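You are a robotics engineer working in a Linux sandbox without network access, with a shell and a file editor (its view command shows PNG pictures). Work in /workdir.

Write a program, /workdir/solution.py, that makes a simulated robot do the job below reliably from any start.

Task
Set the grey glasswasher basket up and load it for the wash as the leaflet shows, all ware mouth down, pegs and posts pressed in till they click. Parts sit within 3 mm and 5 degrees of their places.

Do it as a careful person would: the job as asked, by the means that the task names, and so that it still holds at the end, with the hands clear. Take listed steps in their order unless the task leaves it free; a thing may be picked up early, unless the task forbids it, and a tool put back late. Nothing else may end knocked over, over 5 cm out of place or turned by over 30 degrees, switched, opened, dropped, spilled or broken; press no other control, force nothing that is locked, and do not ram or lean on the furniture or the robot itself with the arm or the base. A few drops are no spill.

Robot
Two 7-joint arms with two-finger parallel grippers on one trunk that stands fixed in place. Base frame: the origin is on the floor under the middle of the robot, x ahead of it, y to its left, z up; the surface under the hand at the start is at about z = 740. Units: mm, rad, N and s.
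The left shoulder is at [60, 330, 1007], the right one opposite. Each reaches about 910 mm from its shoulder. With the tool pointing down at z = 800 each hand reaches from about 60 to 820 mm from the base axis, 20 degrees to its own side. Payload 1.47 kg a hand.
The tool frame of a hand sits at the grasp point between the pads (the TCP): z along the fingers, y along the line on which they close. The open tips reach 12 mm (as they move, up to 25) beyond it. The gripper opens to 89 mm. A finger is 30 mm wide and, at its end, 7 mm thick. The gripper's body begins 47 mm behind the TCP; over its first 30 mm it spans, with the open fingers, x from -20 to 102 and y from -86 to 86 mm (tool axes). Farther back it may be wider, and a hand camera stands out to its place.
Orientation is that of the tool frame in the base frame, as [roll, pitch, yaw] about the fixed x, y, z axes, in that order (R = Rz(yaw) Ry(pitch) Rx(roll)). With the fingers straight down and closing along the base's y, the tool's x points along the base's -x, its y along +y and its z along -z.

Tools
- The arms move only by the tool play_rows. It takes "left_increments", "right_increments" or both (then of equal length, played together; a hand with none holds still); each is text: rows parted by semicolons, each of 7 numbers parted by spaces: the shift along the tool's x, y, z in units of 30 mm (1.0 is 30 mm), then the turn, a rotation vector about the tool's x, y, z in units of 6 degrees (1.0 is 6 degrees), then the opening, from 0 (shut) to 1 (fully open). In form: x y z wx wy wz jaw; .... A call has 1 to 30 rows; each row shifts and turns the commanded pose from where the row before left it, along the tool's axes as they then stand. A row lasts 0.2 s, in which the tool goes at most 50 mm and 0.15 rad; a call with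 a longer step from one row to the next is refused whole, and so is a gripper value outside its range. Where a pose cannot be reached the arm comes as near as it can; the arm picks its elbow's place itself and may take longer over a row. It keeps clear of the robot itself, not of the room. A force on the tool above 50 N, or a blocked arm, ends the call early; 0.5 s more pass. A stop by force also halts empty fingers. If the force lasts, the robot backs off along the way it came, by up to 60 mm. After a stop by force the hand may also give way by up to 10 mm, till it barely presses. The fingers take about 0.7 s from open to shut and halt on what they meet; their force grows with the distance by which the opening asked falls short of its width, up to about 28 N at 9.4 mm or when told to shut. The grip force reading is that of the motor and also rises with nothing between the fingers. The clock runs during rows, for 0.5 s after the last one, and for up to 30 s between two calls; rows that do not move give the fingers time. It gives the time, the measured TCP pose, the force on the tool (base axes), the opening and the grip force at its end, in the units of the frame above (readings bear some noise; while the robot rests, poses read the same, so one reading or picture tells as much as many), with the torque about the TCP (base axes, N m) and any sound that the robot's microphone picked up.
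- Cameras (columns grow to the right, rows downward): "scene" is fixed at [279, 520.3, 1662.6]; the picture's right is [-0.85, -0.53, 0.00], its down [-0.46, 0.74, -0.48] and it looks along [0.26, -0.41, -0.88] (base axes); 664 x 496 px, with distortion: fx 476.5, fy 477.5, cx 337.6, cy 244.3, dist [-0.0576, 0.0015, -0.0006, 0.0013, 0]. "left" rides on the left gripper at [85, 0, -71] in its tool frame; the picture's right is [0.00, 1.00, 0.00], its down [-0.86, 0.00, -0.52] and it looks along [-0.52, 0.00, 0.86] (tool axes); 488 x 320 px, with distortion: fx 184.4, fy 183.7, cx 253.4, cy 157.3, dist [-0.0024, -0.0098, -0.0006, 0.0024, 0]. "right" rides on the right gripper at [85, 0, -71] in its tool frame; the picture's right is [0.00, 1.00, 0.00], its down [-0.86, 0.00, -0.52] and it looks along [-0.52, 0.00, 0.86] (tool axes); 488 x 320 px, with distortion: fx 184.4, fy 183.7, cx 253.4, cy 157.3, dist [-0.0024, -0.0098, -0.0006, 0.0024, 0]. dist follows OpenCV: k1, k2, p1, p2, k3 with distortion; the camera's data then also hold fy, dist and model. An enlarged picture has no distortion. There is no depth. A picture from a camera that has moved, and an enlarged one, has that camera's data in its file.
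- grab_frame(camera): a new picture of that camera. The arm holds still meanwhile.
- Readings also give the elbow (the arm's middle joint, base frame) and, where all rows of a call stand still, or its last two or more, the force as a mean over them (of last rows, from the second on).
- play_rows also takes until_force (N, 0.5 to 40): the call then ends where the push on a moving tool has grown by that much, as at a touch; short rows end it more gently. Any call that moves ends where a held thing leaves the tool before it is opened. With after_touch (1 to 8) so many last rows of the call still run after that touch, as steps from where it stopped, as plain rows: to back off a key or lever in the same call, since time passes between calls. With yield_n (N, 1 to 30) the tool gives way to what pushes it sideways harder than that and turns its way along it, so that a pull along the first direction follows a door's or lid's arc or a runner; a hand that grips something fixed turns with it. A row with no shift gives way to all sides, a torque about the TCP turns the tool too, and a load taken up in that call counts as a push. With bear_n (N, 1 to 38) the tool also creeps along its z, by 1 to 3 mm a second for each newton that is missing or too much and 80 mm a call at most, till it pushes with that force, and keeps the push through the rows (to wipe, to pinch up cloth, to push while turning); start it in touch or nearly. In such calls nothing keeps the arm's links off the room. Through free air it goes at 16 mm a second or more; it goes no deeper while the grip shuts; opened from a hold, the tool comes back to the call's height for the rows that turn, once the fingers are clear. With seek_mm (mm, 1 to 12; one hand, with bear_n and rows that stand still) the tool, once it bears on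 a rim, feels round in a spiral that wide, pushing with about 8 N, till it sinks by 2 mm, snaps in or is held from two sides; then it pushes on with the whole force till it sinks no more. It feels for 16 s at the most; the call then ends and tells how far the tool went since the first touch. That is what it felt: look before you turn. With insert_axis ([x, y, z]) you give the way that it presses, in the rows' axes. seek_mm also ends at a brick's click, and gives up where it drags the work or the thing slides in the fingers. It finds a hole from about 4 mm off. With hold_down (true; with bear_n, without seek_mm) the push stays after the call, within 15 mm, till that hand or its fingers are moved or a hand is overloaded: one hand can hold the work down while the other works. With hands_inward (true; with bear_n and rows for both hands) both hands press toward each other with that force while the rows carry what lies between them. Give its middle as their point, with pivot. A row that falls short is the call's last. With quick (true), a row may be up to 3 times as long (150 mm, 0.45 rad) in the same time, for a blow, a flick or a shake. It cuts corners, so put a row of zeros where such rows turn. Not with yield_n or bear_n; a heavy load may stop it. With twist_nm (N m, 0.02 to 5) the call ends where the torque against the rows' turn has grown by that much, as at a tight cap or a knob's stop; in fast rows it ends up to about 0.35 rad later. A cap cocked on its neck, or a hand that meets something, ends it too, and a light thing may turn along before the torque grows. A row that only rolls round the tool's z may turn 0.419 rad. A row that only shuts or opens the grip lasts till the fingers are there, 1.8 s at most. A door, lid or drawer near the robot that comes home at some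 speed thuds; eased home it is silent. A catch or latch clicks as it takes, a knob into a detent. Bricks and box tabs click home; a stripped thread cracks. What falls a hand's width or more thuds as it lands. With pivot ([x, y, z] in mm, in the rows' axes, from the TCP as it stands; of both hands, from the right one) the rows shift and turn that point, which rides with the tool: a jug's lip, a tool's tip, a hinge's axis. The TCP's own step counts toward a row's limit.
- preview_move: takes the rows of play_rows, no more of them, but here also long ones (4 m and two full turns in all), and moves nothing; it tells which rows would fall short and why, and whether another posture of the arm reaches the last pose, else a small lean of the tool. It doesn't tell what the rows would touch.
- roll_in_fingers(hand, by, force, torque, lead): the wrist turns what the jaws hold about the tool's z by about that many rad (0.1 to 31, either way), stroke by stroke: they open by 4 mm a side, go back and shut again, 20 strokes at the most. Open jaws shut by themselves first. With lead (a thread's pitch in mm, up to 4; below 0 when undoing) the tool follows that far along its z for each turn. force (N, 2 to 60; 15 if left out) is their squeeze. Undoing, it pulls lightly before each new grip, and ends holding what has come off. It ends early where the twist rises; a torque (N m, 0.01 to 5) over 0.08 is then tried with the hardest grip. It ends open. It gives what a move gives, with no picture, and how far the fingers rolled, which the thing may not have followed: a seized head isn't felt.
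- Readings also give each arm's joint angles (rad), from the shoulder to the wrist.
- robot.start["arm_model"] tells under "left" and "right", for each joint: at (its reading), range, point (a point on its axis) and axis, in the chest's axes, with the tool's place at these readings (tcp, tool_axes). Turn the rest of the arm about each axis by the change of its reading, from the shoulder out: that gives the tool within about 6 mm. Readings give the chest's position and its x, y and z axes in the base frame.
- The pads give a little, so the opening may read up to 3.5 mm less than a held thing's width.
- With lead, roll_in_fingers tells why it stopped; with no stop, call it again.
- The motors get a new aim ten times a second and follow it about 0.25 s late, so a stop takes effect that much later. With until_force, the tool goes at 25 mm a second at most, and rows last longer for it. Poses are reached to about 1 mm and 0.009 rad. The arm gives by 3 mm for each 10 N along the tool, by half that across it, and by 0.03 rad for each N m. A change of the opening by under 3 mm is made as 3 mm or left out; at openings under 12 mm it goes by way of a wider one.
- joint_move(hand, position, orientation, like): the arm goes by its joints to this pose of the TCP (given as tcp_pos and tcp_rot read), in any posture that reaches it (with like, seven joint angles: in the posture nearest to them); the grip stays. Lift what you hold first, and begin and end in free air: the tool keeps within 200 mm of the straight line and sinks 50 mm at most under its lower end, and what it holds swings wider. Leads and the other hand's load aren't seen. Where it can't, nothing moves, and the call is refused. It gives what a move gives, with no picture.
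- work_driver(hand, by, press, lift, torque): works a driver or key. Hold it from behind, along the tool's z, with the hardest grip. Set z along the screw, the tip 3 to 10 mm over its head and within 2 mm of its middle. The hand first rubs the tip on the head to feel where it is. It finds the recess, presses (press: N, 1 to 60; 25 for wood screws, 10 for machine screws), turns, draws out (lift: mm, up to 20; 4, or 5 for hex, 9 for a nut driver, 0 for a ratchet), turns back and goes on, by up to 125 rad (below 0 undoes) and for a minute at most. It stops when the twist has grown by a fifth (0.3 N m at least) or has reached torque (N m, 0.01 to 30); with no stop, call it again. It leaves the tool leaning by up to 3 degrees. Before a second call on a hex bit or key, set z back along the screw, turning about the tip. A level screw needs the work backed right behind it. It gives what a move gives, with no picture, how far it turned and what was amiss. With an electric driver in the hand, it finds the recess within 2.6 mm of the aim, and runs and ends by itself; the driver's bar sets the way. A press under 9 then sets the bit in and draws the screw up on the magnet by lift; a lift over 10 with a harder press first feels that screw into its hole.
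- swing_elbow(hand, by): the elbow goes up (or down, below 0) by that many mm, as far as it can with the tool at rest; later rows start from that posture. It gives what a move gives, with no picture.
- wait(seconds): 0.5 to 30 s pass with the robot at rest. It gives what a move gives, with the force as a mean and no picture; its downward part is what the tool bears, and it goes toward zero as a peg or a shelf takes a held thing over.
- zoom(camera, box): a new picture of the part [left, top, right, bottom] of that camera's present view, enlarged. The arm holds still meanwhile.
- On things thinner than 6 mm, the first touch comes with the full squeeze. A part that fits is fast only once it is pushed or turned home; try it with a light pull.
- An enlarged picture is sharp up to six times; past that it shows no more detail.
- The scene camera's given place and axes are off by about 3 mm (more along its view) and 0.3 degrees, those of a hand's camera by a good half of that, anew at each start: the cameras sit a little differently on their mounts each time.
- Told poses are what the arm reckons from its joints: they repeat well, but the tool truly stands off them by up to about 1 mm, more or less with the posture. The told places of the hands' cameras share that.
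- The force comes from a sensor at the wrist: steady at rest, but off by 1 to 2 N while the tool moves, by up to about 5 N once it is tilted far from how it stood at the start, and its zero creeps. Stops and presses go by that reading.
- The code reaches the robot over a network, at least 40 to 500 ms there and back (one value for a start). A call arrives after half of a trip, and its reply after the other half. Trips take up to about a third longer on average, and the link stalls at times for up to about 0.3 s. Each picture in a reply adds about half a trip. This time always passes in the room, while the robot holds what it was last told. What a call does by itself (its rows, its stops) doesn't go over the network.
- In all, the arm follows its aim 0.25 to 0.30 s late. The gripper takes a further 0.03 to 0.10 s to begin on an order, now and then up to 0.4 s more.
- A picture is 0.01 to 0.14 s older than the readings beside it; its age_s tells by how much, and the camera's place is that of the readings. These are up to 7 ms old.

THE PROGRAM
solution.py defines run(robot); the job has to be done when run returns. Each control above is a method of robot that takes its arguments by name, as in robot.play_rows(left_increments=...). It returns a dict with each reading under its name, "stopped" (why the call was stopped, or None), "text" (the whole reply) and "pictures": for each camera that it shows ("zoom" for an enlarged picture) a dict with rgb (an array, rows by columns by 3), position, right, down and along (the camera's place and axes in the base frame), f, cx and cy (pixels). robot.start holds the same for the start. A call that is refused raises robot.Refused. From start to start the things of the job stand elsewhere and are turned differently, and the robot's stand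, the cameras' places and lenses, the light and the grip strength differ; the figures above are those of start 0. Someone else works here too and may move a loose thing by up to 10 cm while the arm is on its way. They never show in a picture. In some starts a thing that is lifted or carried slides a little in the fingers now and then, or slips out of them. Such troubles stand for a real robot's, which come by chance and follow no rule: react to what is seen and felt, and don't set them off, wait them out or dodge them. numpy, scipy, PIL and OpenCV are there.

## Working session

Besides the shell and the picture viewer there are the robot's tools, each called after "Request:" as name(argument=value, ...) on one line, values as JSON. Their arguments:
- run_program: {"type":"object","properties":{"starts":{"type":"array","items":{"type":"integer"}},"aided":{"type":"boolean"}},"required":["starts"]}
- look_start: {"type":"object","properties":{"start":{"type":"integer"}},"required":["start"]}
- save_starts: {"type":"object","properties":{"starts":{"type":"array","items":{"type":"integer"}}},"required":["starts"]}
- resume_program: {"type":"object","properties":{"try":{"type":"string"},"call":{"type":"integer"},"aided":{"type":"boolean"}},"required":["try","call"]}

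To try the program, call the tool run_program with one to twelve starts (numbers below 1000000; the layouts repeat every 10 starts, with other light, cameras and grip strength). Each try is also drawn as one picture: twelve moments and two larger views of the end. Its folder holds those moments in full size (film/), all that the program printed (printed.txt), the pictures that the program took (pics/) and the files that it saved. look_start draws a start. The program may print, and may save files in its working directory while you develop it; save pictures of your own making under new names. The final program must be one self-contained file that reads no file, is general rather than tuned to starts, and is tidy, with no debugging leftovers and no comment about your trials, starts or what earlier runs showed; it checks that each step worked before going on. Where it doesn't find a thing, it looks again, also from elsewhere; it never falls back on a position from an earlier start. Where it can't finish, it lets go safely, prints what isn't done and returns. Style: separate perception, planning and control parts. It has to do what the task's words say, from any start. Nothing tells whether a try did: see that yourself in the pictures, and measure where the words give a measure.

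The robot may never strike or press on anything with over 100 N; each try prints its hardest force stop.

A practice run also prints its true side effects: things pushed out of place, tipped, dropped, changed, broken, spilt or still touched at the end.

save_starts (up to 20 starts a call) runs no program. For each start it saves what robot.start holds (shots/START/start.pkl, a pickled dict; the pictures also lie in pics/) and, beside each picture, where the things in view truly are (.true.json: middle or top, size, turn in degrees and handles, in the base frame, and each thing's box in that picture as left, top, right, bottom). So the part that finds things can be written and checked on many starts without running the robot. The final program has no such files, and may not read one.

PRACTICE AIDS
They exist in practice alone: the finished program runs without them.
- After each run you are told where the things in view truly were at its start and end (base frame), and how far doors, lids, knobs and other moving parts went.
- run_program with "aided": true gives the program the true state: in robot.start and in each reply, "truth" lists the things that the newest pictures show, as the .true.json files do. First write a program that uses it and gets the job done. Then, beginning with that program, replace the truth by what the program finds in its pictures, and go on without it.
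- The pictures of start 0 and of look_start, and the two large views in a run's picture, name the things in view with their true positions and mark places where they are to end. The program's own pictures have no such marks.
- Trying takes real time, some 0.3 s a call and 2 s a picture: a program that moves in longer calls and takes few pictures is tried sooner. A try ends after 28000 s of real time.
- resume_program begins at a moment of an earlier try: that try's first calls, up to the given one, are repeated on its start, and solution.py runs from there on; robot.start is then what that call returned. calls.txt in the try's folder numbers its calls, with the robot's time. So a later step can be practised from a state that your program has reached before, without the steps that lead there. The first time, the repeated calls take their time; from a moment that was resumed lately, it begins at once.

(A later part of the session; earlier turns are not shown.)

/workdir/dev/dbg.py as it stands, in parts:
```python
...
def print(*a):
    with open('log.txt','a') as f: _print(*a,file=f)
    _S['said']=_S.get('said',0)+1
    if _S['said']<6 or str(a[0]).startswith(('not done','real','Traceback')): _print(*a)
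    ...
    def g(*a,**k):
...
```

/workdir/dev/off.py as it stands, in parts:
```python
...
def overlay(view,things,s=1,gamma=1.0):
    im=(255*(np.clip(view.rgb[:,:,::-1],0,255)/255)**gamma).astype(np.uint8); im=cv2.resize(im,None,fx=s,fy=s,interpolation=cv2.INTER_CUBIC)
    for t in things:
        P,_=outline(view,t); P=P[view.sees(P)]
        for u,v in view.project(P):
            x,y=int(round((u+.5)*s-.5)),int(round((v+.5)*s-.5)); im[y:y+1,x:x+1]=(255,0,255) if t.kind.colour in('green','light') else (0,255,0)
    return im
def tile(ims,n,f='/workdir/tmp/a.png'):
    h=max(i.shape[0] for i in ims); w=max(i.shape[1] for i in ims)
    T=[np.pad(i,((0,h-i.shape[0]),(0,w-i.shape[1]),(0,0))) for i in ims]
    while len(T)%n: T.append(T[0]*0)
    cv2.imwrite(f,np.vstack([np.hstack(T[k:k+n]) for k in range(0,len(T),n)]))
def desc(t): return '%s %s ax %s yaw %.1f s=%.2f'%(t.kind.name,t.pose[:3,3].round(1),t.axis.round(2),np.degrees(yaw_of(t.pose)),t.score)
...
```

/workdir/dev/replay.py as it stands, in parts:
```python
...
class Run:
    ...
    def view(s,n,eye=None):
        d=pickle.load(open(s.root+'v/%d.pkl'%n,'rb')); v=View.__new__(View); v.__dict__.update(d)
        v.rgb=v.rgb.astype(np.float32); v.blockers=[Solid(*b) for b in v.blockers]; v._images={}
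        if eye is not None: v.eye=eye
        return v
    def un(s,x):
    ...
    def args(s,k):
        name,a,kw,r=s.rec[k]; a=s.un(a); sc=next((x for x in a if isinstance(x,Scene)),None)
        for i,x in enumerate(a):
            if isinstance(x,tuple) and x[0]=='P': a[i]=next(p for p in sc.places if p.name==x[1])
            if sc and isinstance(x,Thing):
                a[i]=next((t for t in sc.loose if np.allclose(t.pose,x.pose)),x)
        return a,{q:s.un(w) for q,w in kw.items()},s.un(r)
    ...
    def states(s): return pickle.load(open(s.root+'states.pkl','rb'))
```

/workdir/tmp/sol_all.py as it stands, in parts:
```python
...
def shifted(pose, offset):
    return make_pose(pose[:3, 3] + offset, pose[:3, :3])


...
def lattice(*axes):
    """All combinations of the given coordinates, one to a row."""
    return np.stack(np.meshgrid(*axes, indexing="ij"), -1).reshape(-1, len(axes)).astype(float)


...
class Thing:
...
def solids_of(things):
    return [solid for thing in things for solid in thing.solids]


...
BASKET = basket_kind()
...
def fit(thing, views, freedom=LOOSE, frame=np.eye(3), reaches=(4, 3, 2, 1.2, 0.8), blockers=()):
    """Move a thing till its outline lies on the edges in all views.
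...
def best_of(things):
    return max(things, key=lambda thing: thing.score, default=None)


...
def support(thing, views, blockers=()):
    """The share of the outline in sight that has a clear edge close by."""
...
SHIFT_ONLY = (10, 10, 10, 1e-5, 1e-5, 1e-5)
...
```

```bash
cd /workdir/dev; cat > e13.py <<'EOF'
from replay import *
r=Run('031_start78'); ims=[]; st=r.states(); sc=r.un(st[max(k for k in st if k<535)][0]); print(desc(sc.basket))
for k in (274,277):
    a,kw,res=r.args(k); g,tool,vs,bl=a; print('guess',desc(g),'\nres',desc(res))
    for v in vs:
        raw=r.view(v.n); print(' v',v.n,'reg shift',v.eye-raw.eye,'along',v.axes[2],'basket support',support(sc.basket,[v],solids_of(sc.placed+[g])),support(sc.basket,[raw],solids_of(sc.placed+[g])))
        print('   basket free',desc(fit(sc.basket,[raw],SHIFT_ONLY,reaches=(7,5,4,3,2,1.2,.8),blockers=solids_of(sc.placed+[g]))))
        for vv in (v,raw): print('   ',desc(fit(g,[vv],(8,8,8,.002,.002,.002),reaches=(8,6,4,3,2,1.2,.8),blockers=bl)))
        ims.append(overlay(v,[sc.basket,res]))
tile(ims,2)
EOF
PYTHONPATH=.:$PYTHONPATH python e13.py
```

```text
basket [604.5 149.7 789.6] ax [0. 0. 1.] yaw 0.1 s=0.87
guess red beaker [674.  149.1 834.4] ax [0. 0. 1.] yaw -14.8 s=0.96 
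res red beaker [678.  148.6 833.3] ax [0.   0.02 1.  ] yaw -15.2 s=0.62
 v 131 reg shift [-1.36 -0.47  0.13] along [-0.51  0.05 -0.86] basket support 0.90545696 0.57505244
   basket free basket [606.  150.1 789.8] ax [0. 0. 1.] yaw 0.1 s=0.90
    red beaker [672.9 148.2 834.6] ax [0. 0. 1.] yaw -14.8 s=0.91
    red beaker [674.2 148.7 834.5] ax [0. 0. 1.] yaw -14.8 s=0.86
 v 132 reg shift [ 2.19 -0.87 -1.4 ] along [ 0.08  0.91 -0.41] basket support 0.6798806 0.2835821
   basket free basket [603.8 159.8 786.1] ax [0. 0. 1.] yaw 0.1 s=0.70
    red beaker [678.1 152.4 831.1] ax [0. 0. 1.] yaw -14.8 s=0.98
    red beaker [675.9 153.2 832.6] ax [0. 0. 1.] yaw -14.8 s=0.98
guess red beaker [674.8 149.5 802. ] ax [ 0. -0.  1.] yaw -15.3 s=0.62 
res red beaker [674.8 149.3 802.1] ax [ 0. -0.  1.] yaw -15.3 s=0.51
 v 133 reg shift [-1.46 -0.69  0.13] along [-0.51  0.06 -0.86] basket support 0.9130538 0.54806757
   basket free basket [606.1 150.3 789.8] ax [0. 0. 1.] yaw 0.1 s=0.91
    red beaker [669.5 148.6 803.3] ax [ 0. -0.  1.] yaw -15.3 s=0.69
    red beaker [671.  149.3 803.2] ax [ 0. -0.  1.] yaw -15.3 s=0.70
 v 134 reg shift [ 2.32 -0.87 -1.43] along [ 0.08  0.91 -0.41] basket support 0.6685901 0.32231405
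   basket free basket [604.1 161.6 785.1] ax [0. 0. 1.] yaw 0.1 s=0.74
    red beaker [674.8 150.6 801.1] ax [ 0. -0.  1.] yaw -15.3 s=0.83
    red beaker [672.5 151.5 802.5] ax [ 0. -0.  1.] yaw -15.3 s=0.85
```

```bash
cd /workdir/dev; cat > e13.py <<'EOF'
from replay import *
r=Run('031_start78'); ims=[]; st=r.states(); sc=r.un(st[max(k for k in st if k<535)][0]); print(desc(sc.basket))
a,kw,res=r.args(274); g,tool,vs,bl=a; raw=r.view(132); B=solids_of(sc.placed+[g])
for dx,dy in lattice((-3,0,3),(-3,0,3)):
    s=fit(Thing(BASKET,shifted(sc.basket.pose,raw.axes[0]*dx+raw.axes[1]*dy)),[raw],(2, 2, 0.7, 1e-5, 1e-5, 1e-5), raw.axes.T, (3, 2, 1.2, 0.8),B); print(dx,dy,desc(s))
    if dy==0 and dx: ims.append(overlay(raw,[s],2,0.7))
tile(ims,1)
EOF
PYTHONPATH=.:$PYTHONPATH python e13.py
```

```text
basket [604.5 149.7 789.6] ax [0. 0. 1.] yaw 0.1 s=0.87
-3.0 -3.0 basket [608.  149.1 789. ] ax [0. 0. 1.] yaw 0.1 s=0.48
-3.0 0.0 basket [607.3 150.2 791.2] ax [0. 0. 1.] yaw 0.1 s=0.82
-3.0 3.0 basket [607.2 150.2 791.3] ax [0. 0. 1.] yaw 0.1 s=0.82
0.0 -3.0 basket [603.  149.4 788.8] ax [0. 0. 1.] yaw 0.1 s=0.48
0.0 0.0 basket [602.3 150.5 791. ] ax [0. 0. 1.] yaw 0.1 s=0.69
0.0 3.0 basket [602.2 150.5 791.1] ax [0. 0. 1.] yaw 0.1 s=0.70
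3.0 -3.0 basket [602.9 149.4 788.8] ax [0. 0. 1.] yaw 0.1 s=0.48
3.0 0.0 basket [602.2 150.5 791.1] ax [0. 0. 1.] yaw 0.1 s=0.69
3.0 3.0 basket [602.1 150.5 791.1] ax [0. 0. 1.] yaw 0.1 s=0.69
```

```bash
cd /workdir/dev; cat > e14.py <<'EOF'
from replay import *
import re
for s in sys.argv[1:]:
    r=Run('031_start'+s); st=r.states(); n=0; sh=[]
    for line in open(r.root+'log.txt'):
        m=re.match(r'\[ *\d+ #(\d+)\] +find_in_hand r(\d+)',line)
        if not m: continue
        c,k=map(int,m.groups()); sc=r.un(st[max(q for q in st if q<c)][0]); a,kw,res=r.args(k); g,tool,vs,bl=a; B=solids_of(sc.placed+[g])
        for i,v in enumerate(vs):
            raw=r.view(v.n); n+=1
            F=[fit(Thing(BASKET,shifted(sc.basket.pose,raw.axes[0]*dx+raw.axes[1]*dy)),[raw],(2, 2, 0.7, 1e-5, 1e-5, 1e-5), raw.axes.T, (3, 2, 1.2, 0.8),B) for dx,dy in((0,0),(3,0),(-3,0),(0,3),(0,-3))]
            b=best_of(F); d=lambda t:(t.pose-sc.basket.pose)[:3,3]; sh.append((np.linalg.norm(d(b)),b.score))
            if np.linalg.norm((b.pose-F[0].pose)[:3,3])>1 or b.score<0.6: print(s,'r%d v%d'%(k,v.n),i,g.kind.name,d(F[0]),'%.2f'%F[0].score,'->',d(b),'%.2f'%b.score,'hand %.2f'%(res.score if res else 0),flush=True)
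    print(s,n,'shift pct',np.percentile(sh,[5,50,90,100],axis=0).T.ravel(),flush=True)
EOF
PYTHONPATH=.:$PYTHONPATH python -c "import off"
(PYTHONPATH=.:$PYTHONPATH timeout 570 python e14.py 78 70 71 72 73 > ../tmp/o1 2>&1 &  PYTHONPATH=.:$PYTHONPATH timeout 570 python e14.py 75 74 76 77 79 > ../tmp/o2 2>&1; wait); cat ../tmp/o1 ../tmp/o2
```

```text
78 r167 v78 0 red peg [0. 0. 0.] 0.00 -> [0. 0. 0.] 0.00 hand 0.98
78 r167 v79 1 red peg [0. 0. 0.] 0.00 -> [0. 0. 0.] 0.00 hand 0.98
78 r168 v80 0 red peg [-1.48  0.3   0.8 ] 0.40 -> [2.53 0.73 2.22] 0.75 hand 0.95
78 r168 v81 1 red peg [0. 0. 0.] 0.00 -> [0. 0. 0.] 0.00 hand 0.95
78 r198 v93 0 green peg [0. 0. 0.] 0.00 -> [0. 0. 0.] 0.00 hand 0.96
78 r198 v94 1 green peg [0. 0. 0.] 0.00 -> [0. 0. 0.] 0.00 hand 0.96
78 r199 v95 0 green peg [0. 0. 0.] 0.00 -> [0. 0. 0.] 0.00 hand 0.94
78 r199 v96 1 green peg [0. 0. 0.] 0.00 -> [0. 0. 0.] 0.00 hand 0.94
78 r222 v106 0 orange peg [0. 0. 0.] 0.00 -> [0. 0. 0.] 0.00 hand 0.96
78 r222 v107 1 orange peg [-0.01  1.49  1.57] 0.97 -> [-1.49  1.39  1.69] 1.00 hand 0.96
78 r223 v108 0 orange peg [0. 0. 0.] 0.00 -> [0. 0. 0.] 0.00 hand 0.85
78 r274 v132 1 red beaker [-2.19  0.87  1.4 ] 0.69 -> [2.81 0.54 1.56] 0.82 hand 0.62
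78 r277 v134 1 red beaker [-2.32  0.87  1.43] 0.68 -> [2.74 0.53 1.58] 0.80 hand 0.51
78 r399 v209 1 red beaker [-2.2   0.92  1.56] 0.66 -> [2.83 0.61 1.71] 0.79 hand 0.61
78 r402 v211 1 red beaker [-2.3   0.94  1.56] 0.70 -> [2.74 0.59 1.69] 0.83 hand 0.00
78 r407 v213 1 red beaker [-2.2   0.84  1.38] 0.68 -> [2.82 0.49 1.53] 0.83 hand 0.60
78 r410 v215 1 red beaker [-2.23  0.82  1.32] 0.71 -> [2.82 0.47 1.47] 0.84 hand 0.00
78 r415 v217 1 red beaker [-2.48  0.81  1.29] 0.68 -> [2.57 0.54 1.39] 0.85 hand 0.51
78 r418 v219 1 red beaker [-2.45  0.83  1.31] 0.68 -> [2.57 0.51 1.45] 0.82 hand 0.00
78 r422 v221 1 red beaker [-2.3   0.82  1.33] 0.67 -> [2.76 0.53 1.45] 0.85 hand 0.54
78 r425 v223 1 red beaker [-2.4   0.89  1.46] 0.68 -> [2.67 0.56 1.58] 0.85 hand 0.00
78 r432 v227 1 red beaker [-1.6   1.33  0.85] 0.67 -> [ 2.36 -0.39  1.8 ] 0.80 hand 0.55
78 r435 v229 1 red beaker [-1.63  1.36  0.86] 0.68 -> [ 2.28 -0.34  1.82] 0.82 hand 0.00
78 r458 v242 1 red beaker [-0.48  0.7   1.39] 0.44 -> [2.45 0.51 1.65] 0.79 hand 0.69
78 r461 v244 1 red beaker [-2.42  0.87  1.38] 0.54 -> [2.47 0.52 1.71] 0.82 hand 0.70
78 r464 v246 1 red beaker [-2.43  0.85  1.31] 0.55 -> [2.42 0.5  1.65] 0.82 hand 0.70
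78 r509 v270 0 green glass [0.98 1.06 0.04] 0.91 -> [-0.06 -3.28 -1.27] 0.98 hand 0.85
78 r512 v273 1 green glass [-1.01  0.72  1.31] 0.54 -> [3.09 0.67 1.35] 0.85 hand 0.68
78 r566 v304 1 amber glass [-0.83  0.66  1.28] 0.27 -> [3.01 0.52 1.66] 0.78 hand 0.65
78 r569 v306 1 amber glass [-2.14  0.73  1.24] 0.52 -> [3.03 0.53 1.68] 0.80 hand 0.64
78 r594 v315 1 post [0. 0. 0.] 0.00 -> [0. 0. 0.] 0.00 hand 0.91
78 r595 v317 1 post [0. 0. 0.] 0.00 -> [0. 0. 0.] 0.00 hand 0.93
78 r617 v328 1 post [0. 0. 0.] 0.00 -> [0. 0. 0.] 0.00 hand 0.88
78 r618 v330 1 post [0. 0. 0.] 0.00 -> [0. 0. 0.] 0.00 hand 0.97
78 r644 v342 0 post [-0.1  -0.41 -1.47] 0.56 -> [3.07 0.33 1.05] 0.88 hand 0.77
78 r644 v343 1 post [0. 0. 0.] 0.00 -> [0. 0. 0.] 0.00 hand 0.77
78 r645 v344 0 post [ 0.1  -0.74 -2.62] 0.64 -> [3.22 0.66 1.47] 0.78 hand 0.86
78 r645 v345 1 post [0. 0. 0.] 0.00 -> [0. 0. 0.] 0.00 hand 0.86
78 r649 v347 1 post [0.18 0.17 0.85] 0.25 -> [2.9  0.36 1.54] 0.72 hand 0.83
78 r652 v349 1 post [-2.12  0.11  1.21] 0.41 -> [2.91 0.41 1.74] 0.88 hand 0.83
78 r658 v353 1 post [-2.1   0.13  1.3 ] 0.39 -> [2.91 0.4  1.75] 0.88 hand 0.83
78 r662 v355 1 post [0.99 0.2  0.72] 0.28 -> [3.06 0.33 1.29] 0.71 hand 0.73
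78 r665 v357 1 post [-1.94  0.08  0.95] 0.42 -> [3.09 0.4  1.59] 0.81 hand 0.72
78 r668 v359 1 post [-1.87  0.11  1.08] 0.42 -> [3.11 0.4  1.6 ] 0.85 hand 0.73
78 r682 v366 1 post [0. 0. 0.] 0.00 -> [0. 0. 0.] 0.00 hand 0.92
78 r683 v368 1 post [0. 0. 0.] 0.00 -> [0. 0. 0.] 0.00 hand 0.98
78 164 shift pct [0.   1.94 3.43 3.71 0.   0.85 0.94 1.  ]
70 r131 v65 0 red peg [0. 0. 0.] 0.00 -> [0. 0. 0.] 0.00 hand 0.99
70 r131 v66 1 red peg [0. 0. 0.] 0.00 -> [0. 0. 0.] 0.00 hand 0.99
70 r132 v67 0 red peg [0. 0. 0.] 0.00 -> [0. 0. 0.] 0.00 hand 0.95
70 r132 v68 1 red peg [0. 0. 0.] 0.00 -> [0. 0. 0.] 0.00 hand 0.95
70 r153 v76 0 green peg [0. 0. 0.] 0.00 -> [0. 0. 0.] 0.00 hand 0.97
70 r153 v77 1 green peg [0. 0. 0.] 0.00 -> [0. 0. 0.] 0.00 hand 0.97
70 r154 v78 0 green peg [0. 0. 0.] 0.00 -> [0. 0. 0.] 0.00 hand 0.98
70 r154 v79 1 green peg [0. 0. 0.] 0.00 -> [0. 0. 0.] 0.00 hand 0.98
70 r206 v100 0 orange peg [0. 0. 0.] 0.00 -> [0. 0. 0.] 0.00 hand 1.00
70 r206 v101 1 orange peg [0. 0. 0.] 0.00 -> [0. 0. 0.] 0.00 hand 1.00
70 r207 v102 0 orange peg [0. 0. 0.] 0.00 -> [0. 0. 0.] 0.00 hand 0.81
70 r207 v103 1 orange peg [0. 0. 0.] 0.00 -> [0. 0. 0.] 0.00 hand 0.81
70 r317 v162 0 green glass [0.73 1.01 0.24] 0.93 -> [-0.37 -3.2  -1.09] 0.96 hand 0.88
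70 r399 v205 1 post [0. 0. 0.] 0.00 -> [0. 0. 0.] 0.00 hand 0.86
70 r400 v207 1 post [0. 0. 0.] 0.00 -> [0. 0. 0.] 0.00 hand 0.92
70 r442 v226 1 post [0. 0. 0.] 0.00 -> [0. 0. 0.] 0.00 hand 0.93
70 r443 v228 1 post [0. 0. 0.] 0.00 -> [0. 0. 0.] 0.00 hand 0.94
70 r467 v239 1 post [0. 0. 0.] 0.00 -> [0. 0. 0.] 0.00 hand 0.92
70 r468 v241 1 post [0. 0. 0.] 0.00 -> [0. 0. 0.] 0.00 hand 0.93
70 r472 v243 1 post [0.73 0.3  1.33] 0.57 -> [0.8  0.28 1.68] 0.59 hand 0.98
70 r499 v258 1 post [0. 0. 0.] 0.00 -> [0. 0. 0.] 0.00 hand 0.89
70 r500 v260 1 post [0. 0. 0.] 0.00 -> [0. 0. 0.] 0.00 hand 0.95
70 120 shift pct [0.   1.27 1.77 3.4  0.   0.84 0.95 0.97]
71 r88 v42 0 long divider [ 1.35  0.82 -0.69] 0.80 -> [ 1.39  2.1  -0.8 ] 0.89 hand 0.86
71 r167 v78 0 red peg [0. 0. 0.] 0.00 -> [0. 0. 0.] 0.00 hand 0.99
71 r167 v79 1 red peg [0. 0. 0.] 0.00 -> [0. 0. 0.] 0.00 hand 0.99
71 r168 v80 0 red peg [0. 0. 0.] 0.00 -> [0. 0. 0.] 0.00 hand 0.89
71 r168 v81 1 red peg [0. 0. 0.] 0.00 -> [0. 0. 0.] 0.00 hand 0.89
71 r192 v91 0 green peg [0. 0. 0.] 0.00 -> [0. 0. 0.] 0.00 hand 0.86
71 r193 v93 0 green peg [0. 0. 0.] 0.00 -> [0. 0. 0.] 0.00 hand 0.70
71 r222 v108 0 orange peg [0. 0. 0.] 0.00 -> [0. 0. 0.] 0.00 hand 0.98
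71 r222 v109 1 orange peg [0. 0. 0.] 0.00 -> [0. 0. 0.] 0.00 hand 0.98
71 r223 v110 0 orange peg [0. 0. 0.] 0.00 -> [0. 0. 0.] 0.00 hand 0.72
71 r223 v111 1 orange peg [0. 0. 0.] 0.00 -> [0. 0. 0.] 0.00 hand 0.72
71 r345 v174 0 green glass [0.9  1.46 0.3 ] 0.85 -> [-0.18 -2.94 -1.06] 0.88 hand 0.72
71 r396 v203 0 amber glass [0.96 1.46 0.25] 0.77 -> [ 0.29 -2.9  -1.35] 0.83 hand 0.88
71 r428 v218 1 post [0. 0. 0.] 0.00 -> [0. 0. 0.] 0.00 hand 0.75
71 r429 v220 1 post [0. 0. 0.] 0.00 -> [0. 0. 0.] 0.00 hand 0.73
71 r452 v230 0 post [-0.21 -0.02 -0.28] 0.20 -> [ 2.93 -0.04 -0.48] 0.23 hand 0.74
71 r452 v231 1 post [0. 0. 0.] 0.00 -> [0. 0. 0.] 0.00 hand 0.74
71 r453 v232 0 post [-0.24  0.05  0.42] 0.56 -> [-0.24  0.05  0.42] 0.56 hand 0.84
71 r453 v233 1 post [0. 0. 0.] 0.00 -> [0. 0. 0.] 0.00 hand 0.84
71 r475 v243 0 post [0. 0. 0.] 0.00 -> [-0.07 -2.86 -0.32] 0.01 hand 0.92
71 r475 v244 1 post [0. 0. 0.] 0.00 -> [0. 0. 0.] 0.00 hand 0.92
71 r476 v245 0 post [0. 0. 0.] 0.00 -> [0. 0. 0.] 0.00 hand 0.99
71 r476 v246 1 post [0. 0. 0.] 0.00 -> [0. 0. 0.] 0.00 hand 0.99
71 r502 v254 1 post [0. 0. 0.] 0.00 -> [0. 0. 0.] 0.00 hand 0.70
71 r503 v256 1 post [0. 0. 0.] 0.00 -> [0. 0. 0.] 0.00 hand 0.81
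71 120 shift pct [0.   1.58 2.88 3.46 0.   0.82 0.93 0.96]
72 r161 v76 0 red peg [0. 0. 0.] 0.00 -> [0.01 0.83 2.39] 0.25 hand 0.99
72 r161 v77 1 red peg [0. 0. 0.] 0.00 -> [0. 0. 0.] 0.00 hand 0.99
72 r162 v79 1 red peg [0. 0. 0.] 0.00 -> [0. 0. 0.] 0.00 hand 0.84
72 r186 v89 0 green peg [0. 0. 0.] 0.00 -> [0. 0. 0.] 0.00 hand 0.91
72 r187 v91 0 green peg [0. 0. 0.] 0.00 -> [0. 0. 0.] 0.00 hand 0.93
72 r223 v105 0 orange peg [0. 0. 0.] 0.00 -> [0. 0. 0.] 0.00 hand 0.96
72 r223 v106 1 orange peg [0. 0. 0.] 0.00 -> [0. 0. 0.] 0.00 hand 0.96
72 r224 v107 0 orange peg [0. 0. 0.] 0.00 -> [0. 0. 0.] 0.00 hand 0.94
72 r224 v108 1 orange peg [0. 0. 0.] 0.00 -> [0. 0. 0.] 0.00 hand 0.94
72 r433 v217 0 post [0. 0. 0.] 0.00 -> [0. 0. 0.] 0.00 hand 0.89
72 r433 v218 1 post [0. 0. 0.] 0.00 -> [0. 0. 0.] 0.00 hand 0.89
72 r434 v220 1 post [0. 0. 0.] 0.00 -> [0. 0. 0.] 0.00 hand 0.76
72 r459 v233 1 post [0. 0. 0.] 0.00 -> [0. 0. 0.] 0.00 hand 0.85
72 r460 v235 1 post [0. 0. 0.] 0.00 -> [0. 0. 0.] 0.00 hand 0.96
72 r467 v238 0 post [ 0.62 -0.07 -0.06] 0.57 -> [ 2.67 -1.03 -0.32] 0.61 hand 0.78
72 r470 v240 0 post [ 0.59 -0.   -0.05] 0.56 -> [ 2.73 -1.12 -0.33] 0.62 hand 0.75
72 r513 v270 1 post [0. 0. 0.] 0.00 -> [0. 0. 0.] 0.00 hand 0.88
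72 r514 v272 1 post [0. 0. 0.] 0.00 -> [0. 0. 0.] 0.00 hand 0.97
72 116 shift pct [0.   0.85 1.51 2.97 0.   0.86 0.93 1.  ]
73 r158 v73 0 red peg [0. 0. 0.] 0.00 -> [0. 0. 0.] 0.00 hand 0.98
73 r158 v74 1 red peg [0. 0. 0.] 0.00 -> [0. 0. 0.] 0.00 hand 0.98
73 r159 v75 0 red peg [0. 0. 0.] 0.00 -> [0. 0. 0.] 0.00 hand 0.98
73 r159 v76 1 red peg [0. 0. 0.] 0.00 -> [0. 0. 0.] 0.00 hand 0.98
73 r197 v89 0 green peg [0. 0. 0.] 0.00 -> [0. 0. 0.] 0.00 hand 0.98
73 r197 v90 1 green peg [0. 0. 0.] 0.00 -> [0. 0. 0.] 0.00 hand 0.98
73 r198 v91 0 green peg [0. 0. 0.] 0.00 -> [0. 0. 0.] 0.00 hand 0.96
73 r198 v92 1 green peg [0. 0. 0.] 0.00 -> [0. 0. 0.] 0.00 hand 0.96
73 r241 v111 0 orange peg [0. 0. 0.] 0.00 -> [0. 0. 0.] 0.00 hand 0.97
73 r241 v112 1 orange peg [0. 0. 0.] 0.00 -> [0. 0. 0.] 0.00 hand 0.97
73 r242 v113 0 orange peg [0. 0. 0.] 0.00 -> [0. 0. 0.] 0.00 hand 0.81
73 r242 v114 1 orange peg [0. 0. 0.] 0.00 -> [0. 0. 0.] 0.00 hand 0.81
73 r267 v124 0 red beaker [-1.55 -0.32  0.43] 0.51 -> [ 3.44 -0.59 -0.48] 0.88 hand 0.69
73 r440 v220 1 post [0. 0. 0.] 0.00 -> [0. 0. 0.] 0.00 hand 0.91
73 r441 v222 1 post [0. 0. 0.] 0.00 -> [0. 0. 0.] 0.00 hand 0.95
73 r463 v232 0 post [0. 0. 0.] 0.00 -> [0. 0. 0.] 0.00 hand 0.89
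73 r463 v233 1 post [0. 0. 0.] 0.00 -> [0. 0. 0.] 0.00 hand 0.89
73 r464 v234 0 post [-0.28  0.09  0.89] 0.48 -> [-3.09  0.03  0.21] 0.56 hand 0.92
73 r464 v235 1 post [0. 0. 0.] 0.00 -> [0. 0. 0.] 0.00 hand 0.92
73 r490 v247 0 post [0. 0. 0.] 0.00 -> [0. 0. 0.] 0.00 hand 0.87
73 r490 v248 1 post [-0.01 -0.44 -0.51] 0.16 -> [-2.07 -1.42  0.27] 0.36 hand 0.87
73 r491 v249 0 post [0. 0. 0.] 0.00 -> [0. 0. 0.] 0.00 hand 0.83
73 r491 v250 1 post [-0.48 -0.54 -0.24] 0.84 -> [-2.18 -1.3   0.45] 0.90 hand 0.83
73 r514 v260 0 post [-0.06  0.07  0.21] 0.32 -> [-0.06  0.07  0.21] 0.32 hand 0.83
73 r514 v261 1 post [0. 0. 0.] 0.00 -> [0. 0. 0.] 0.00 hand 0.83
73 r515 v263 1 post [0. 0. 0.] 0.00 -> [0. 0. 0.] 0.00 hand 0.87
73 120 shift pct [0.   0.68 1.36 3.52 0.   0.87 0.94 0.99]
75 r108 v54 1 cross divider [-1.44  0.02 -0.33] 0.80 -> [ 1.69  2.11 -4.69] 0.89 hand 0.80
75 r115 v58 1 cross divider [-2.63  0.08 -0.63] 0.81 -> [ 0.45  2.17 -5.01] 0.88 hand 0.77
75 r118 v60 1 cross divider [-0.43 -0.   -0.09] 0.36 -> [-2.79 -0.15 -0.36] 0.63 hand 0.89
75 r122 v62 1 cross divider [-3.32 -0.14 -0.34] 0.77 -> [-0.18  2.02 -4.73] 0.87 hand 0.82
75 r125 v64 1 cross divider [ 1.68  0.03 -0.03] 0.53 -> [-3.4  -0.31 -0.17] 0.64 hand 0.92
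75 r128 v66 1 cross divider [ 1.65  0.03 -0.03] 0.54 -> [-3.43 -0.3  -0.17] 0.62 hand 0.94
75 r132 v68 1 cross divider [-3.18 -0.05 -0.46] 0.76 -> [-0.05  2.03 -4.8 ] 0.89 hand 0.87
75 r193 v99 0 red peg [0. 0. 0.] 0.00 -> [0. 0. 0.] 0.00 hand 0.98
75 r193 v100 1 red peg [0. 0. 0.] 0.00 -> [0. 0. 0.] 0.00 hand 0.98
75 r194 v102 1 red peg [0. 0. 0.] 0.00 -> [0. 0. 0.] 0.00 hand 0.97
75 r218 v112 0 green peg [0. 0. 0.] 0.00 -> [0. 0. 0.] 0.00 hand 0.98
75 r218 v113 1 green peg [0. 0. 0.] 0.00 -> [0. 0. 0.] 0.00 hand 0.98
75 r219 v114 0 green peg [0. 0. 0.] 0.00 -> [0. 0. 0.] 0.00 hand 0.89
75 r219 v115 1 green peg [0. 0. 0.] 0.00 -> [0. 0. 0.] 0.00 hand 0.89
75 r243 v125 0 orange peg [0. 0. 0.] 0.00 -> [0. 0. 0.] 0.00 hand 0.98
75 r243 v126 1 orange peg [0. 0. 0.] 0.00 -> [0. 0. 0.] 0.00 hand 0.98
75 r244 v128 1 orange peg [0. 0. 0.] 0.00 -> [0. 0. 0.] 0.00 hand 0.89
75 r363 v187 0 green glass [0.28 0.79 0.19] 0.93 -> [-0.6  -3.61 -0.97] 0.95 hand 0.79
75 r414 v216 0 amber glass [-0.31  0.5   0.36] 0.75 -> [ 3.31 -3.1  -2.76] 0.78 hand 0.91
75 r443 v228 1 post [0. 0. 0.] 0.00 -> [0. 0. 0.] 0.00 hand 0.92
75 r444 v230 1 post [0. 0. 0.] 0.00 -> [0. 0. 0.] 0.00 hand 0.91
75 r481 v246 0 post [-0.28 -0.05 -0.22] 0.21 -> [ 2.28 -0.21 -0.89] 0.45 hand 0.90
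75 r481 v247 1 post [0. 0. 0.] 0.00 -> [0. 0. 0.] 0.00 hand 0.90
75 r482 v249 1 post [0. 0. 0.] 0.00 -> [0. 0. 0.] 0.00 hand 0.96
75 r489 v252 0 post [-0.05  1.14  0.05] 0.75 -> [-4.93  1.07  0.7 ] 0.78 hand 0.93
75 r505 v260 1 post [0. 0. 0.] 0.00 -> [0. 0. 0.] 0.00 hand 0.93
75 r506 v262 1 post [0. 0. 0.] 0.00 -> [0. 0. 0.] 0.00 hand 0.92
75 r510 v264 1 post [-0.19  0.05  0.33] 0.55 -> [-0.07 -0.01  0.49] 0.59 hand 0.96
75 r553 v286 1 post [0. 0. 0.] 0.00 -> [0. 0. 0.] 0.00 hand 0.89
75 r554 v288 1 post [0. 0. 0.] 0.00 -> [0. 0. 0.] 0.00 hand 0.96
75 140 shift pct [0.   0.73 3.19 5.47 0.   0.86 0.95 0.98]
74 r140 v75 0 red peg [0. 0. 0.] 0.00 -> [0. 0. 0.] 0.00 hand 0.93
74 r140 v76 1 red peg [0. 0. 0.] 0.00 -> [0. 0. 0.] 0.00 hand 0.93
74 r141 v77 0 red peg [0. 0. 0.] 0.00 -> [0. 0. 0.] 0.00 hand 0.92
74 r141 v78 1 red peg [0. 0. 0.] 0.00 -> [0. 0. 0.] 0.00 hand 0.92
74 r175 v89 0 green peg [0. 0. 0.] 0.00 -> [0. 0. 0.] 0.00 hand 0.90
74 r175 v90 1 green peg [0. 0. 0.] 0.00 -> [0. 0. 0.] 0.00 hand 0.90
74 r176 v91 0 green peg [0. 0. 0.] 0.00 -> [0. 0. 0.] 0.00 hand 0.94
74 r176 v92 1 green peg [0. 0. 0.] 0.00 -> [0. 0. 0.] 0.00 hand 0.94
74 r204 v104 0 orange peg [0. 0. 0.] 0.00 -> [0. 0. 0.] 0.00 hand 0.86
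74 r204 v105 1 orange peg [0. 0. 0.] 0.00 -> [0. 0. 0.] 0.00 hand 0.86
74 r205 v106 0 orange peg [0. 0. 0.] 0.00 -> [0. 0. 0.] 0.00 hand 0.82
74 r205 v107 1 orange peg [0. 0. 0.] 0.00 -> [0. 0. 0.] 0.00 hand 0.82
74 r414 v219 1 post [0. 0. 0.] 0.00 -> [0. 0. 0.] 0.00 hand 0.91
74 r415 v221 1 post [0. 0. 0.] 0.00 -> [0. 0. 0.] 0.00 hand 0.82
74 r440 v234 1 post [0. 0. 0.] 0.00 -> [0. 0. 0.] 0.00 hand 0.82
74 r441 v236 1 post [0. 0. 0.] 0.00 -> [0. 0. 0.] 0.00 hand 0.92
74 r448 v239 0 post [ 1.81 -0.33 -0.17] 0.57 -> [ 1.81 -0.33 -0.17] 0.57 hand 0.69
74 r451 v241 0 post [ 0.22  0.11 -0.  ] 0.51 -> [ 0.22  0.11 -0.  ] 0.51 hand 0.68
74 r468 v251 0 post [0.19 0.35 0.03] 0.49 -> [ 2.28 -1.28 -0.3 ] 0.55 hand 0.68
74 r497 v267 1 post [0. 0. 0.] 0.00 -> [0. 0. 0.] 0.00 hand 0.90
74 r498 v269 1 post [0. 0. 0.] 0.00 -> [0. 0. 0.] 0.00 hand 0.93
74 r525 v286 1 post [0. 0. 0.] 0.00 -> [0. 0. 0.] 0.00 hand 0.92
74 r526 v288 1 post [0. 0. 0.] 0.00 -> [0. 0. 0.] 0.00 hand 0.98
74 138 shift pct [0.   0.68 1.73 2.64 0.   0.85 0.95 0.98]
76 r104 v51 1 cross divider [ 0.03 -0.02  0.06] 0.77 -> [-1.93  1.41 -3.99] 0.80 hand 0.89
76 r107 v53 1 cross divider [ 0.02 -0.03  0.08] 0.74 -> [-1.98  1.41 -3.98] 0.75 hand 0.88
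76 r147 v66 0 red peg [0. 0. 0.] 0.00 -> [0. 0. 0.] 0.00 hand 0.96
76 r147 v67 1 red peg [0. 0. 0.] 0.00 -> [0. 0. 0.] 0.00 hand 0.96
76 r148 v68 0 red peg [0. 0. 0.] 0.00 -> [0. 0. 0.] 0.00 hand 0.98
76 r148 v69 1 red peg [0. 0. 0.] 0.00 -> [0. 0. 0.] 0.00 hand 0.98
76 r172 v79 0 green peg [0. 0. 0.] 0.00 -> [0. 0. 0.] 0.00 hand 0.85
76 r173 v81 0 green peg [0. 0. 0.] 0.00 -> [0. 0. 0.] 0.00 hand 0.75
76 r195 v92 0 orange peg [0. 0. 0.] 0.00 -> [0. 0. 0.] 0.00 hand 0.94
76 r196 v94 0 orange peg [0. 0. 0.] 0.00 -> [0. 0. 0.] 0.00 hand 0.82
76 r340 v175 1 amber glass [-0.09 -0.05  0.52] 0.96 -> [-1.92  1.21 -0.86] 0.96 hand 0.81
76 r387 v195 1 post [0. 0. 0.] 0.00 -> [0. 0. 0.] 0.00 hand 0.85
76 r388 v197 1 post [0. 0. 0.] 0.00 -> [0. 0. 0.] 0.00 hand 0.85
76 r411 v207 0 post [0. 0. 0.] 0.00 -> [0. 0. 0.] 0.00 hand 0.86
76 r411 v208 1 post [0. 0. 0.] 0.00 -> [0. 0. 0.] 0.00 hand 0.86
76 r412 v209 0 post [0. 0. 0.] 0.00 -> [0. 0. 0.] 0.00 hand 0.90
76 r412 v210 1 post [0. 0. 0.] 0.00 -> [0. 0. 0.] 0.00 hand 0.90
76 r419 v214 1 post [-0.18 -0.33  0.4 ] 0.59 -> [-0.18 -0.33  0.4 ] 0.59 hand 0.92
76 r437 v222 0 post [0. 0. 0.] 0.00 -> [0. 0. 0.] 0.00 hand 0.79
76 r437 v223 1 post [-0.41  0.01  0.12] 0.52 -> [ 0.45 -0.03 -0.5 ] 0.63 hand 0.79
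76 r438 v224 0 post [0. 0. 0.] 0.00 -> [0. 0. 0.] 0.00 hand 0.94
76 r438 v225 1 post [-0.24 -0.04 -0.26] 0.52 -> [ 2.66 -0.04 -0.38] 0.60 hand 0.94
76 r475 v252 1 post [0. 0. 0.] 0.00 -> [0. 0. 0.] 0.00 hand 0.94
76 r476 v254 1 post [0. 0. 0.] 0.00 -> [0. 0. 0.] 0.00 hand 0.89
76 116 shift pct [0.   0.51 1.58 4.66 0.   0.84 0.94 0.97]
77 r124 v57 0 red peg [0. 0. 0.] 0.00 -> [0. 0. 0.] 0.00 hand 1.00
77 r125 v59 0 red peg [0. 0. 0.] 0.00 -> [0. 0. 0.] 0.00 hand 0.93
77 r148 v70 0 green peg [0. 0. 0.] 0.00 -> [0. 0. 0.] 0.00 hand 0.97
77 r148 v71 1 green peg [0. 0. 0.] 0.00 -> [0. 0. 0.] 0.00 hand 0.97
77 r149 v72 0 green peg [0. 0. 0.] 0.00 -> [0. 0. 0.] 0.00 hand 0.90
77 r149 v73 1 green peg [0. 0. 0.] 0.00 -> [0. 0. 0.] 0.00 hand 0.90
77 r183 v86 0 orange peg [0. 0. 0.] 0.00 -> [0. 0. 0.] 0.00 hand 0.94
77 r183 v87 1 orange peg [0. 0. 0.] 0.00 -> [0. 0. 0.] 0.00 hand 0.94
77 r184 v89 1 orange peg [0. 0. 0.] 0.00 -> [0. 0. 0.] 0.00 hand 0.89
77 r274 v136 0 green glass [0.37 0.26 0.18] 0.78 -> [-0.9   0.24  0.38] 0.82 hand 0.81
77 r386 v195 1 post [0. 0. 0.] 0.00 -> [0. 0. 0.] 0.00 hand 0.96
77 r387 v197 1 post [0. 0. 0.] 0.00 -> [0. 0. 0.] 0.00 hand 0.91
77 r409 v207 0 post [0. 0. 0.] 0.00 -> [0. 0. 0.] 0.00 hand 0.89
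77 r410 v209 0 post [0. 0. 0.] 0.00 -> [0. 0. 0.] 0.00 hand 0.94
77 r420 v216 1 post [-0.78 -0.5   0.08] 0.56 -> [-0.78 -0.5   0.08] 0.56 hand 0.94
77 r437 v222 0 post [0. 0. 0.] 0.00 -> [0. 0. 0.] 0.00 hand 0.87
77 r437 v223 1 post [0. 0. 0.] 0.00 -> [0. 0. 0.] 0.00 hand 0.87
77 r438 v224 0 post [0. 0. 0.] 0.00 -> [0. 0. 0.] 0.00 hand 0.84
77 r438 v225 1 post [0. 0. 0.] 0.00 -> [0. 0. 0.] 0.00 hand 0.84
77 r462 v237 0 post [0. 0. 0.] 0.00 -> [0. 0. 0.] 0.00 hand 0.87
77 r463 v239 0 post [0. 0. 0.] 0.00 -> [0. 0. 0.] 0.00 hand 0.92
77 r467 v242 1 post [-0.46  0.29 -0.24] 0.56 -> [-0.46  0.29 -0.24] 0.56 hand 0.96
77 r473 v246 1 post [-0.5   0.33 -0.26] 0.52 -> [-0.5   0.33 -0.26] 0.52 hand 0.97
77 r476 v248 1 post [-0.55  0.35 -0.28] 0.52 -> [-0.99  0.65 -0.64] 0.53 hand 0.98
77 114 shift pct [0.   0.36 0.96 1.39 0.   0.87 0.96 1.  ]
79 r153 v73 0 cross divider [ 1.06  0.32 -0.46] 0.54 -> [0.57 1.96 0.82] 0.79 hand 0.94
79 r156 v75 0 cross divider [ 1.32 -0.01 -0.95] 0.56 -> [0.77 2.24 0.88] 0.74 hand 0.95
79 r187 v85 0 red peg [0. 0. 0.] 0.00 -> [0. 0. 0.] 0.00 hand 1.00
79 r187 v86 1 red peg [0. 0. 0.] 0.00 -> [0. 0. 0.] 0.00 hand 1.00
79 r188 v87 0 red peg [0. 0. 0.] 0.00 -> [0. 0. 0.] 0.00 hand 0.96
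79 r188 v88 1 red peg [0. 0. 0.] 0.00 -> [0. 0. 0.] 0.00 hand 0.96
79 r211 v98 0 green peg [0. 0. 0.] 0.00 -> [0. 0. 0.] 0.00 hand 0.98
79 r212 v100 0 green peg [0. 0. 0.] 0.00 -> [0. 0. 0.] 0.00 hand 0.95
79 r236 v111 0 orange peg [0. 0. 0.] 0.00 -> [-0.08  0.39  1.07] 0.36 hand 0.98
79 r236 v112 1 orange peg [0. 0. 0.] 0.00 -> [0. 0. 0.] 0.00 hand 0.98
79 r237 v114 1 orange peg [0. 0. 0.] 0.00 -> [0. 0. 0.] 0.00 hand 0.77
79 r324 v157 0 green glass [-0.15  1.73  0.07] 0.69 -> [-1.56  1.7   0.44] 0.82 hand 0.79
79 r353 v173 0 green glass [0.05 1.22 0.43] 0.90 -> [-0.96 -3.22 -0.66] 0.91 hand 0.75
79 r356 v175 0 green glass [-0.07  1.2   0.5 ] 0.93 -> [-1.24 -3.33 -0.58] 0.95 hand 0.70
79 r404 v202 0 amber glass [-0.11  1.06  0.47] 0.75 -> [-0.9  -3.28 -0.84] 0.77 hand 0.81
79 r439 v216 0 post [ 0.54 -0.06 -0.17] 0.76 -> [ 2.83 -0.02 -0.14] 0.92 hand 0.92
79 r439 v217 1 post [ 0.05 -0.74 -0.01] 0.12 -> [ 1.28 -2.77 -0.23] 0.18 hand 0.92
79 r440 v219 1 post [-0.18  1.64  0.16] 0.98 -> [ 2.51  2.05 -0.61] 1.00 hand 0.87
79 r462 v229 0 post [0. 0. 0.] 0.00 -> [0. 0. 0.] 0.00 hand 0.87
79 r463 v231 0 post [0. 0. 0.] 0.00 -> [0. 0. 0.] 0.00 hand 0.98
79 r530 v274 0 post [ 0.23 -0.13 -0.46] 0.20 -> [2.08 0.12 0.38] 0.38 hand 0.83
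79 r530 v275 1 post [0. 0. 0.] 0.00 -> [0. 0. 0.] 0.00 hand 0.83
79 r531 v277 1 post [0. 0. 0.] 0.00 -> [0. 0. 0.] 0.00 hand 0.84
79 106 shift pct [0.   1.46 2.64 3.6  0.   0.84 0.95 1.  ]
```

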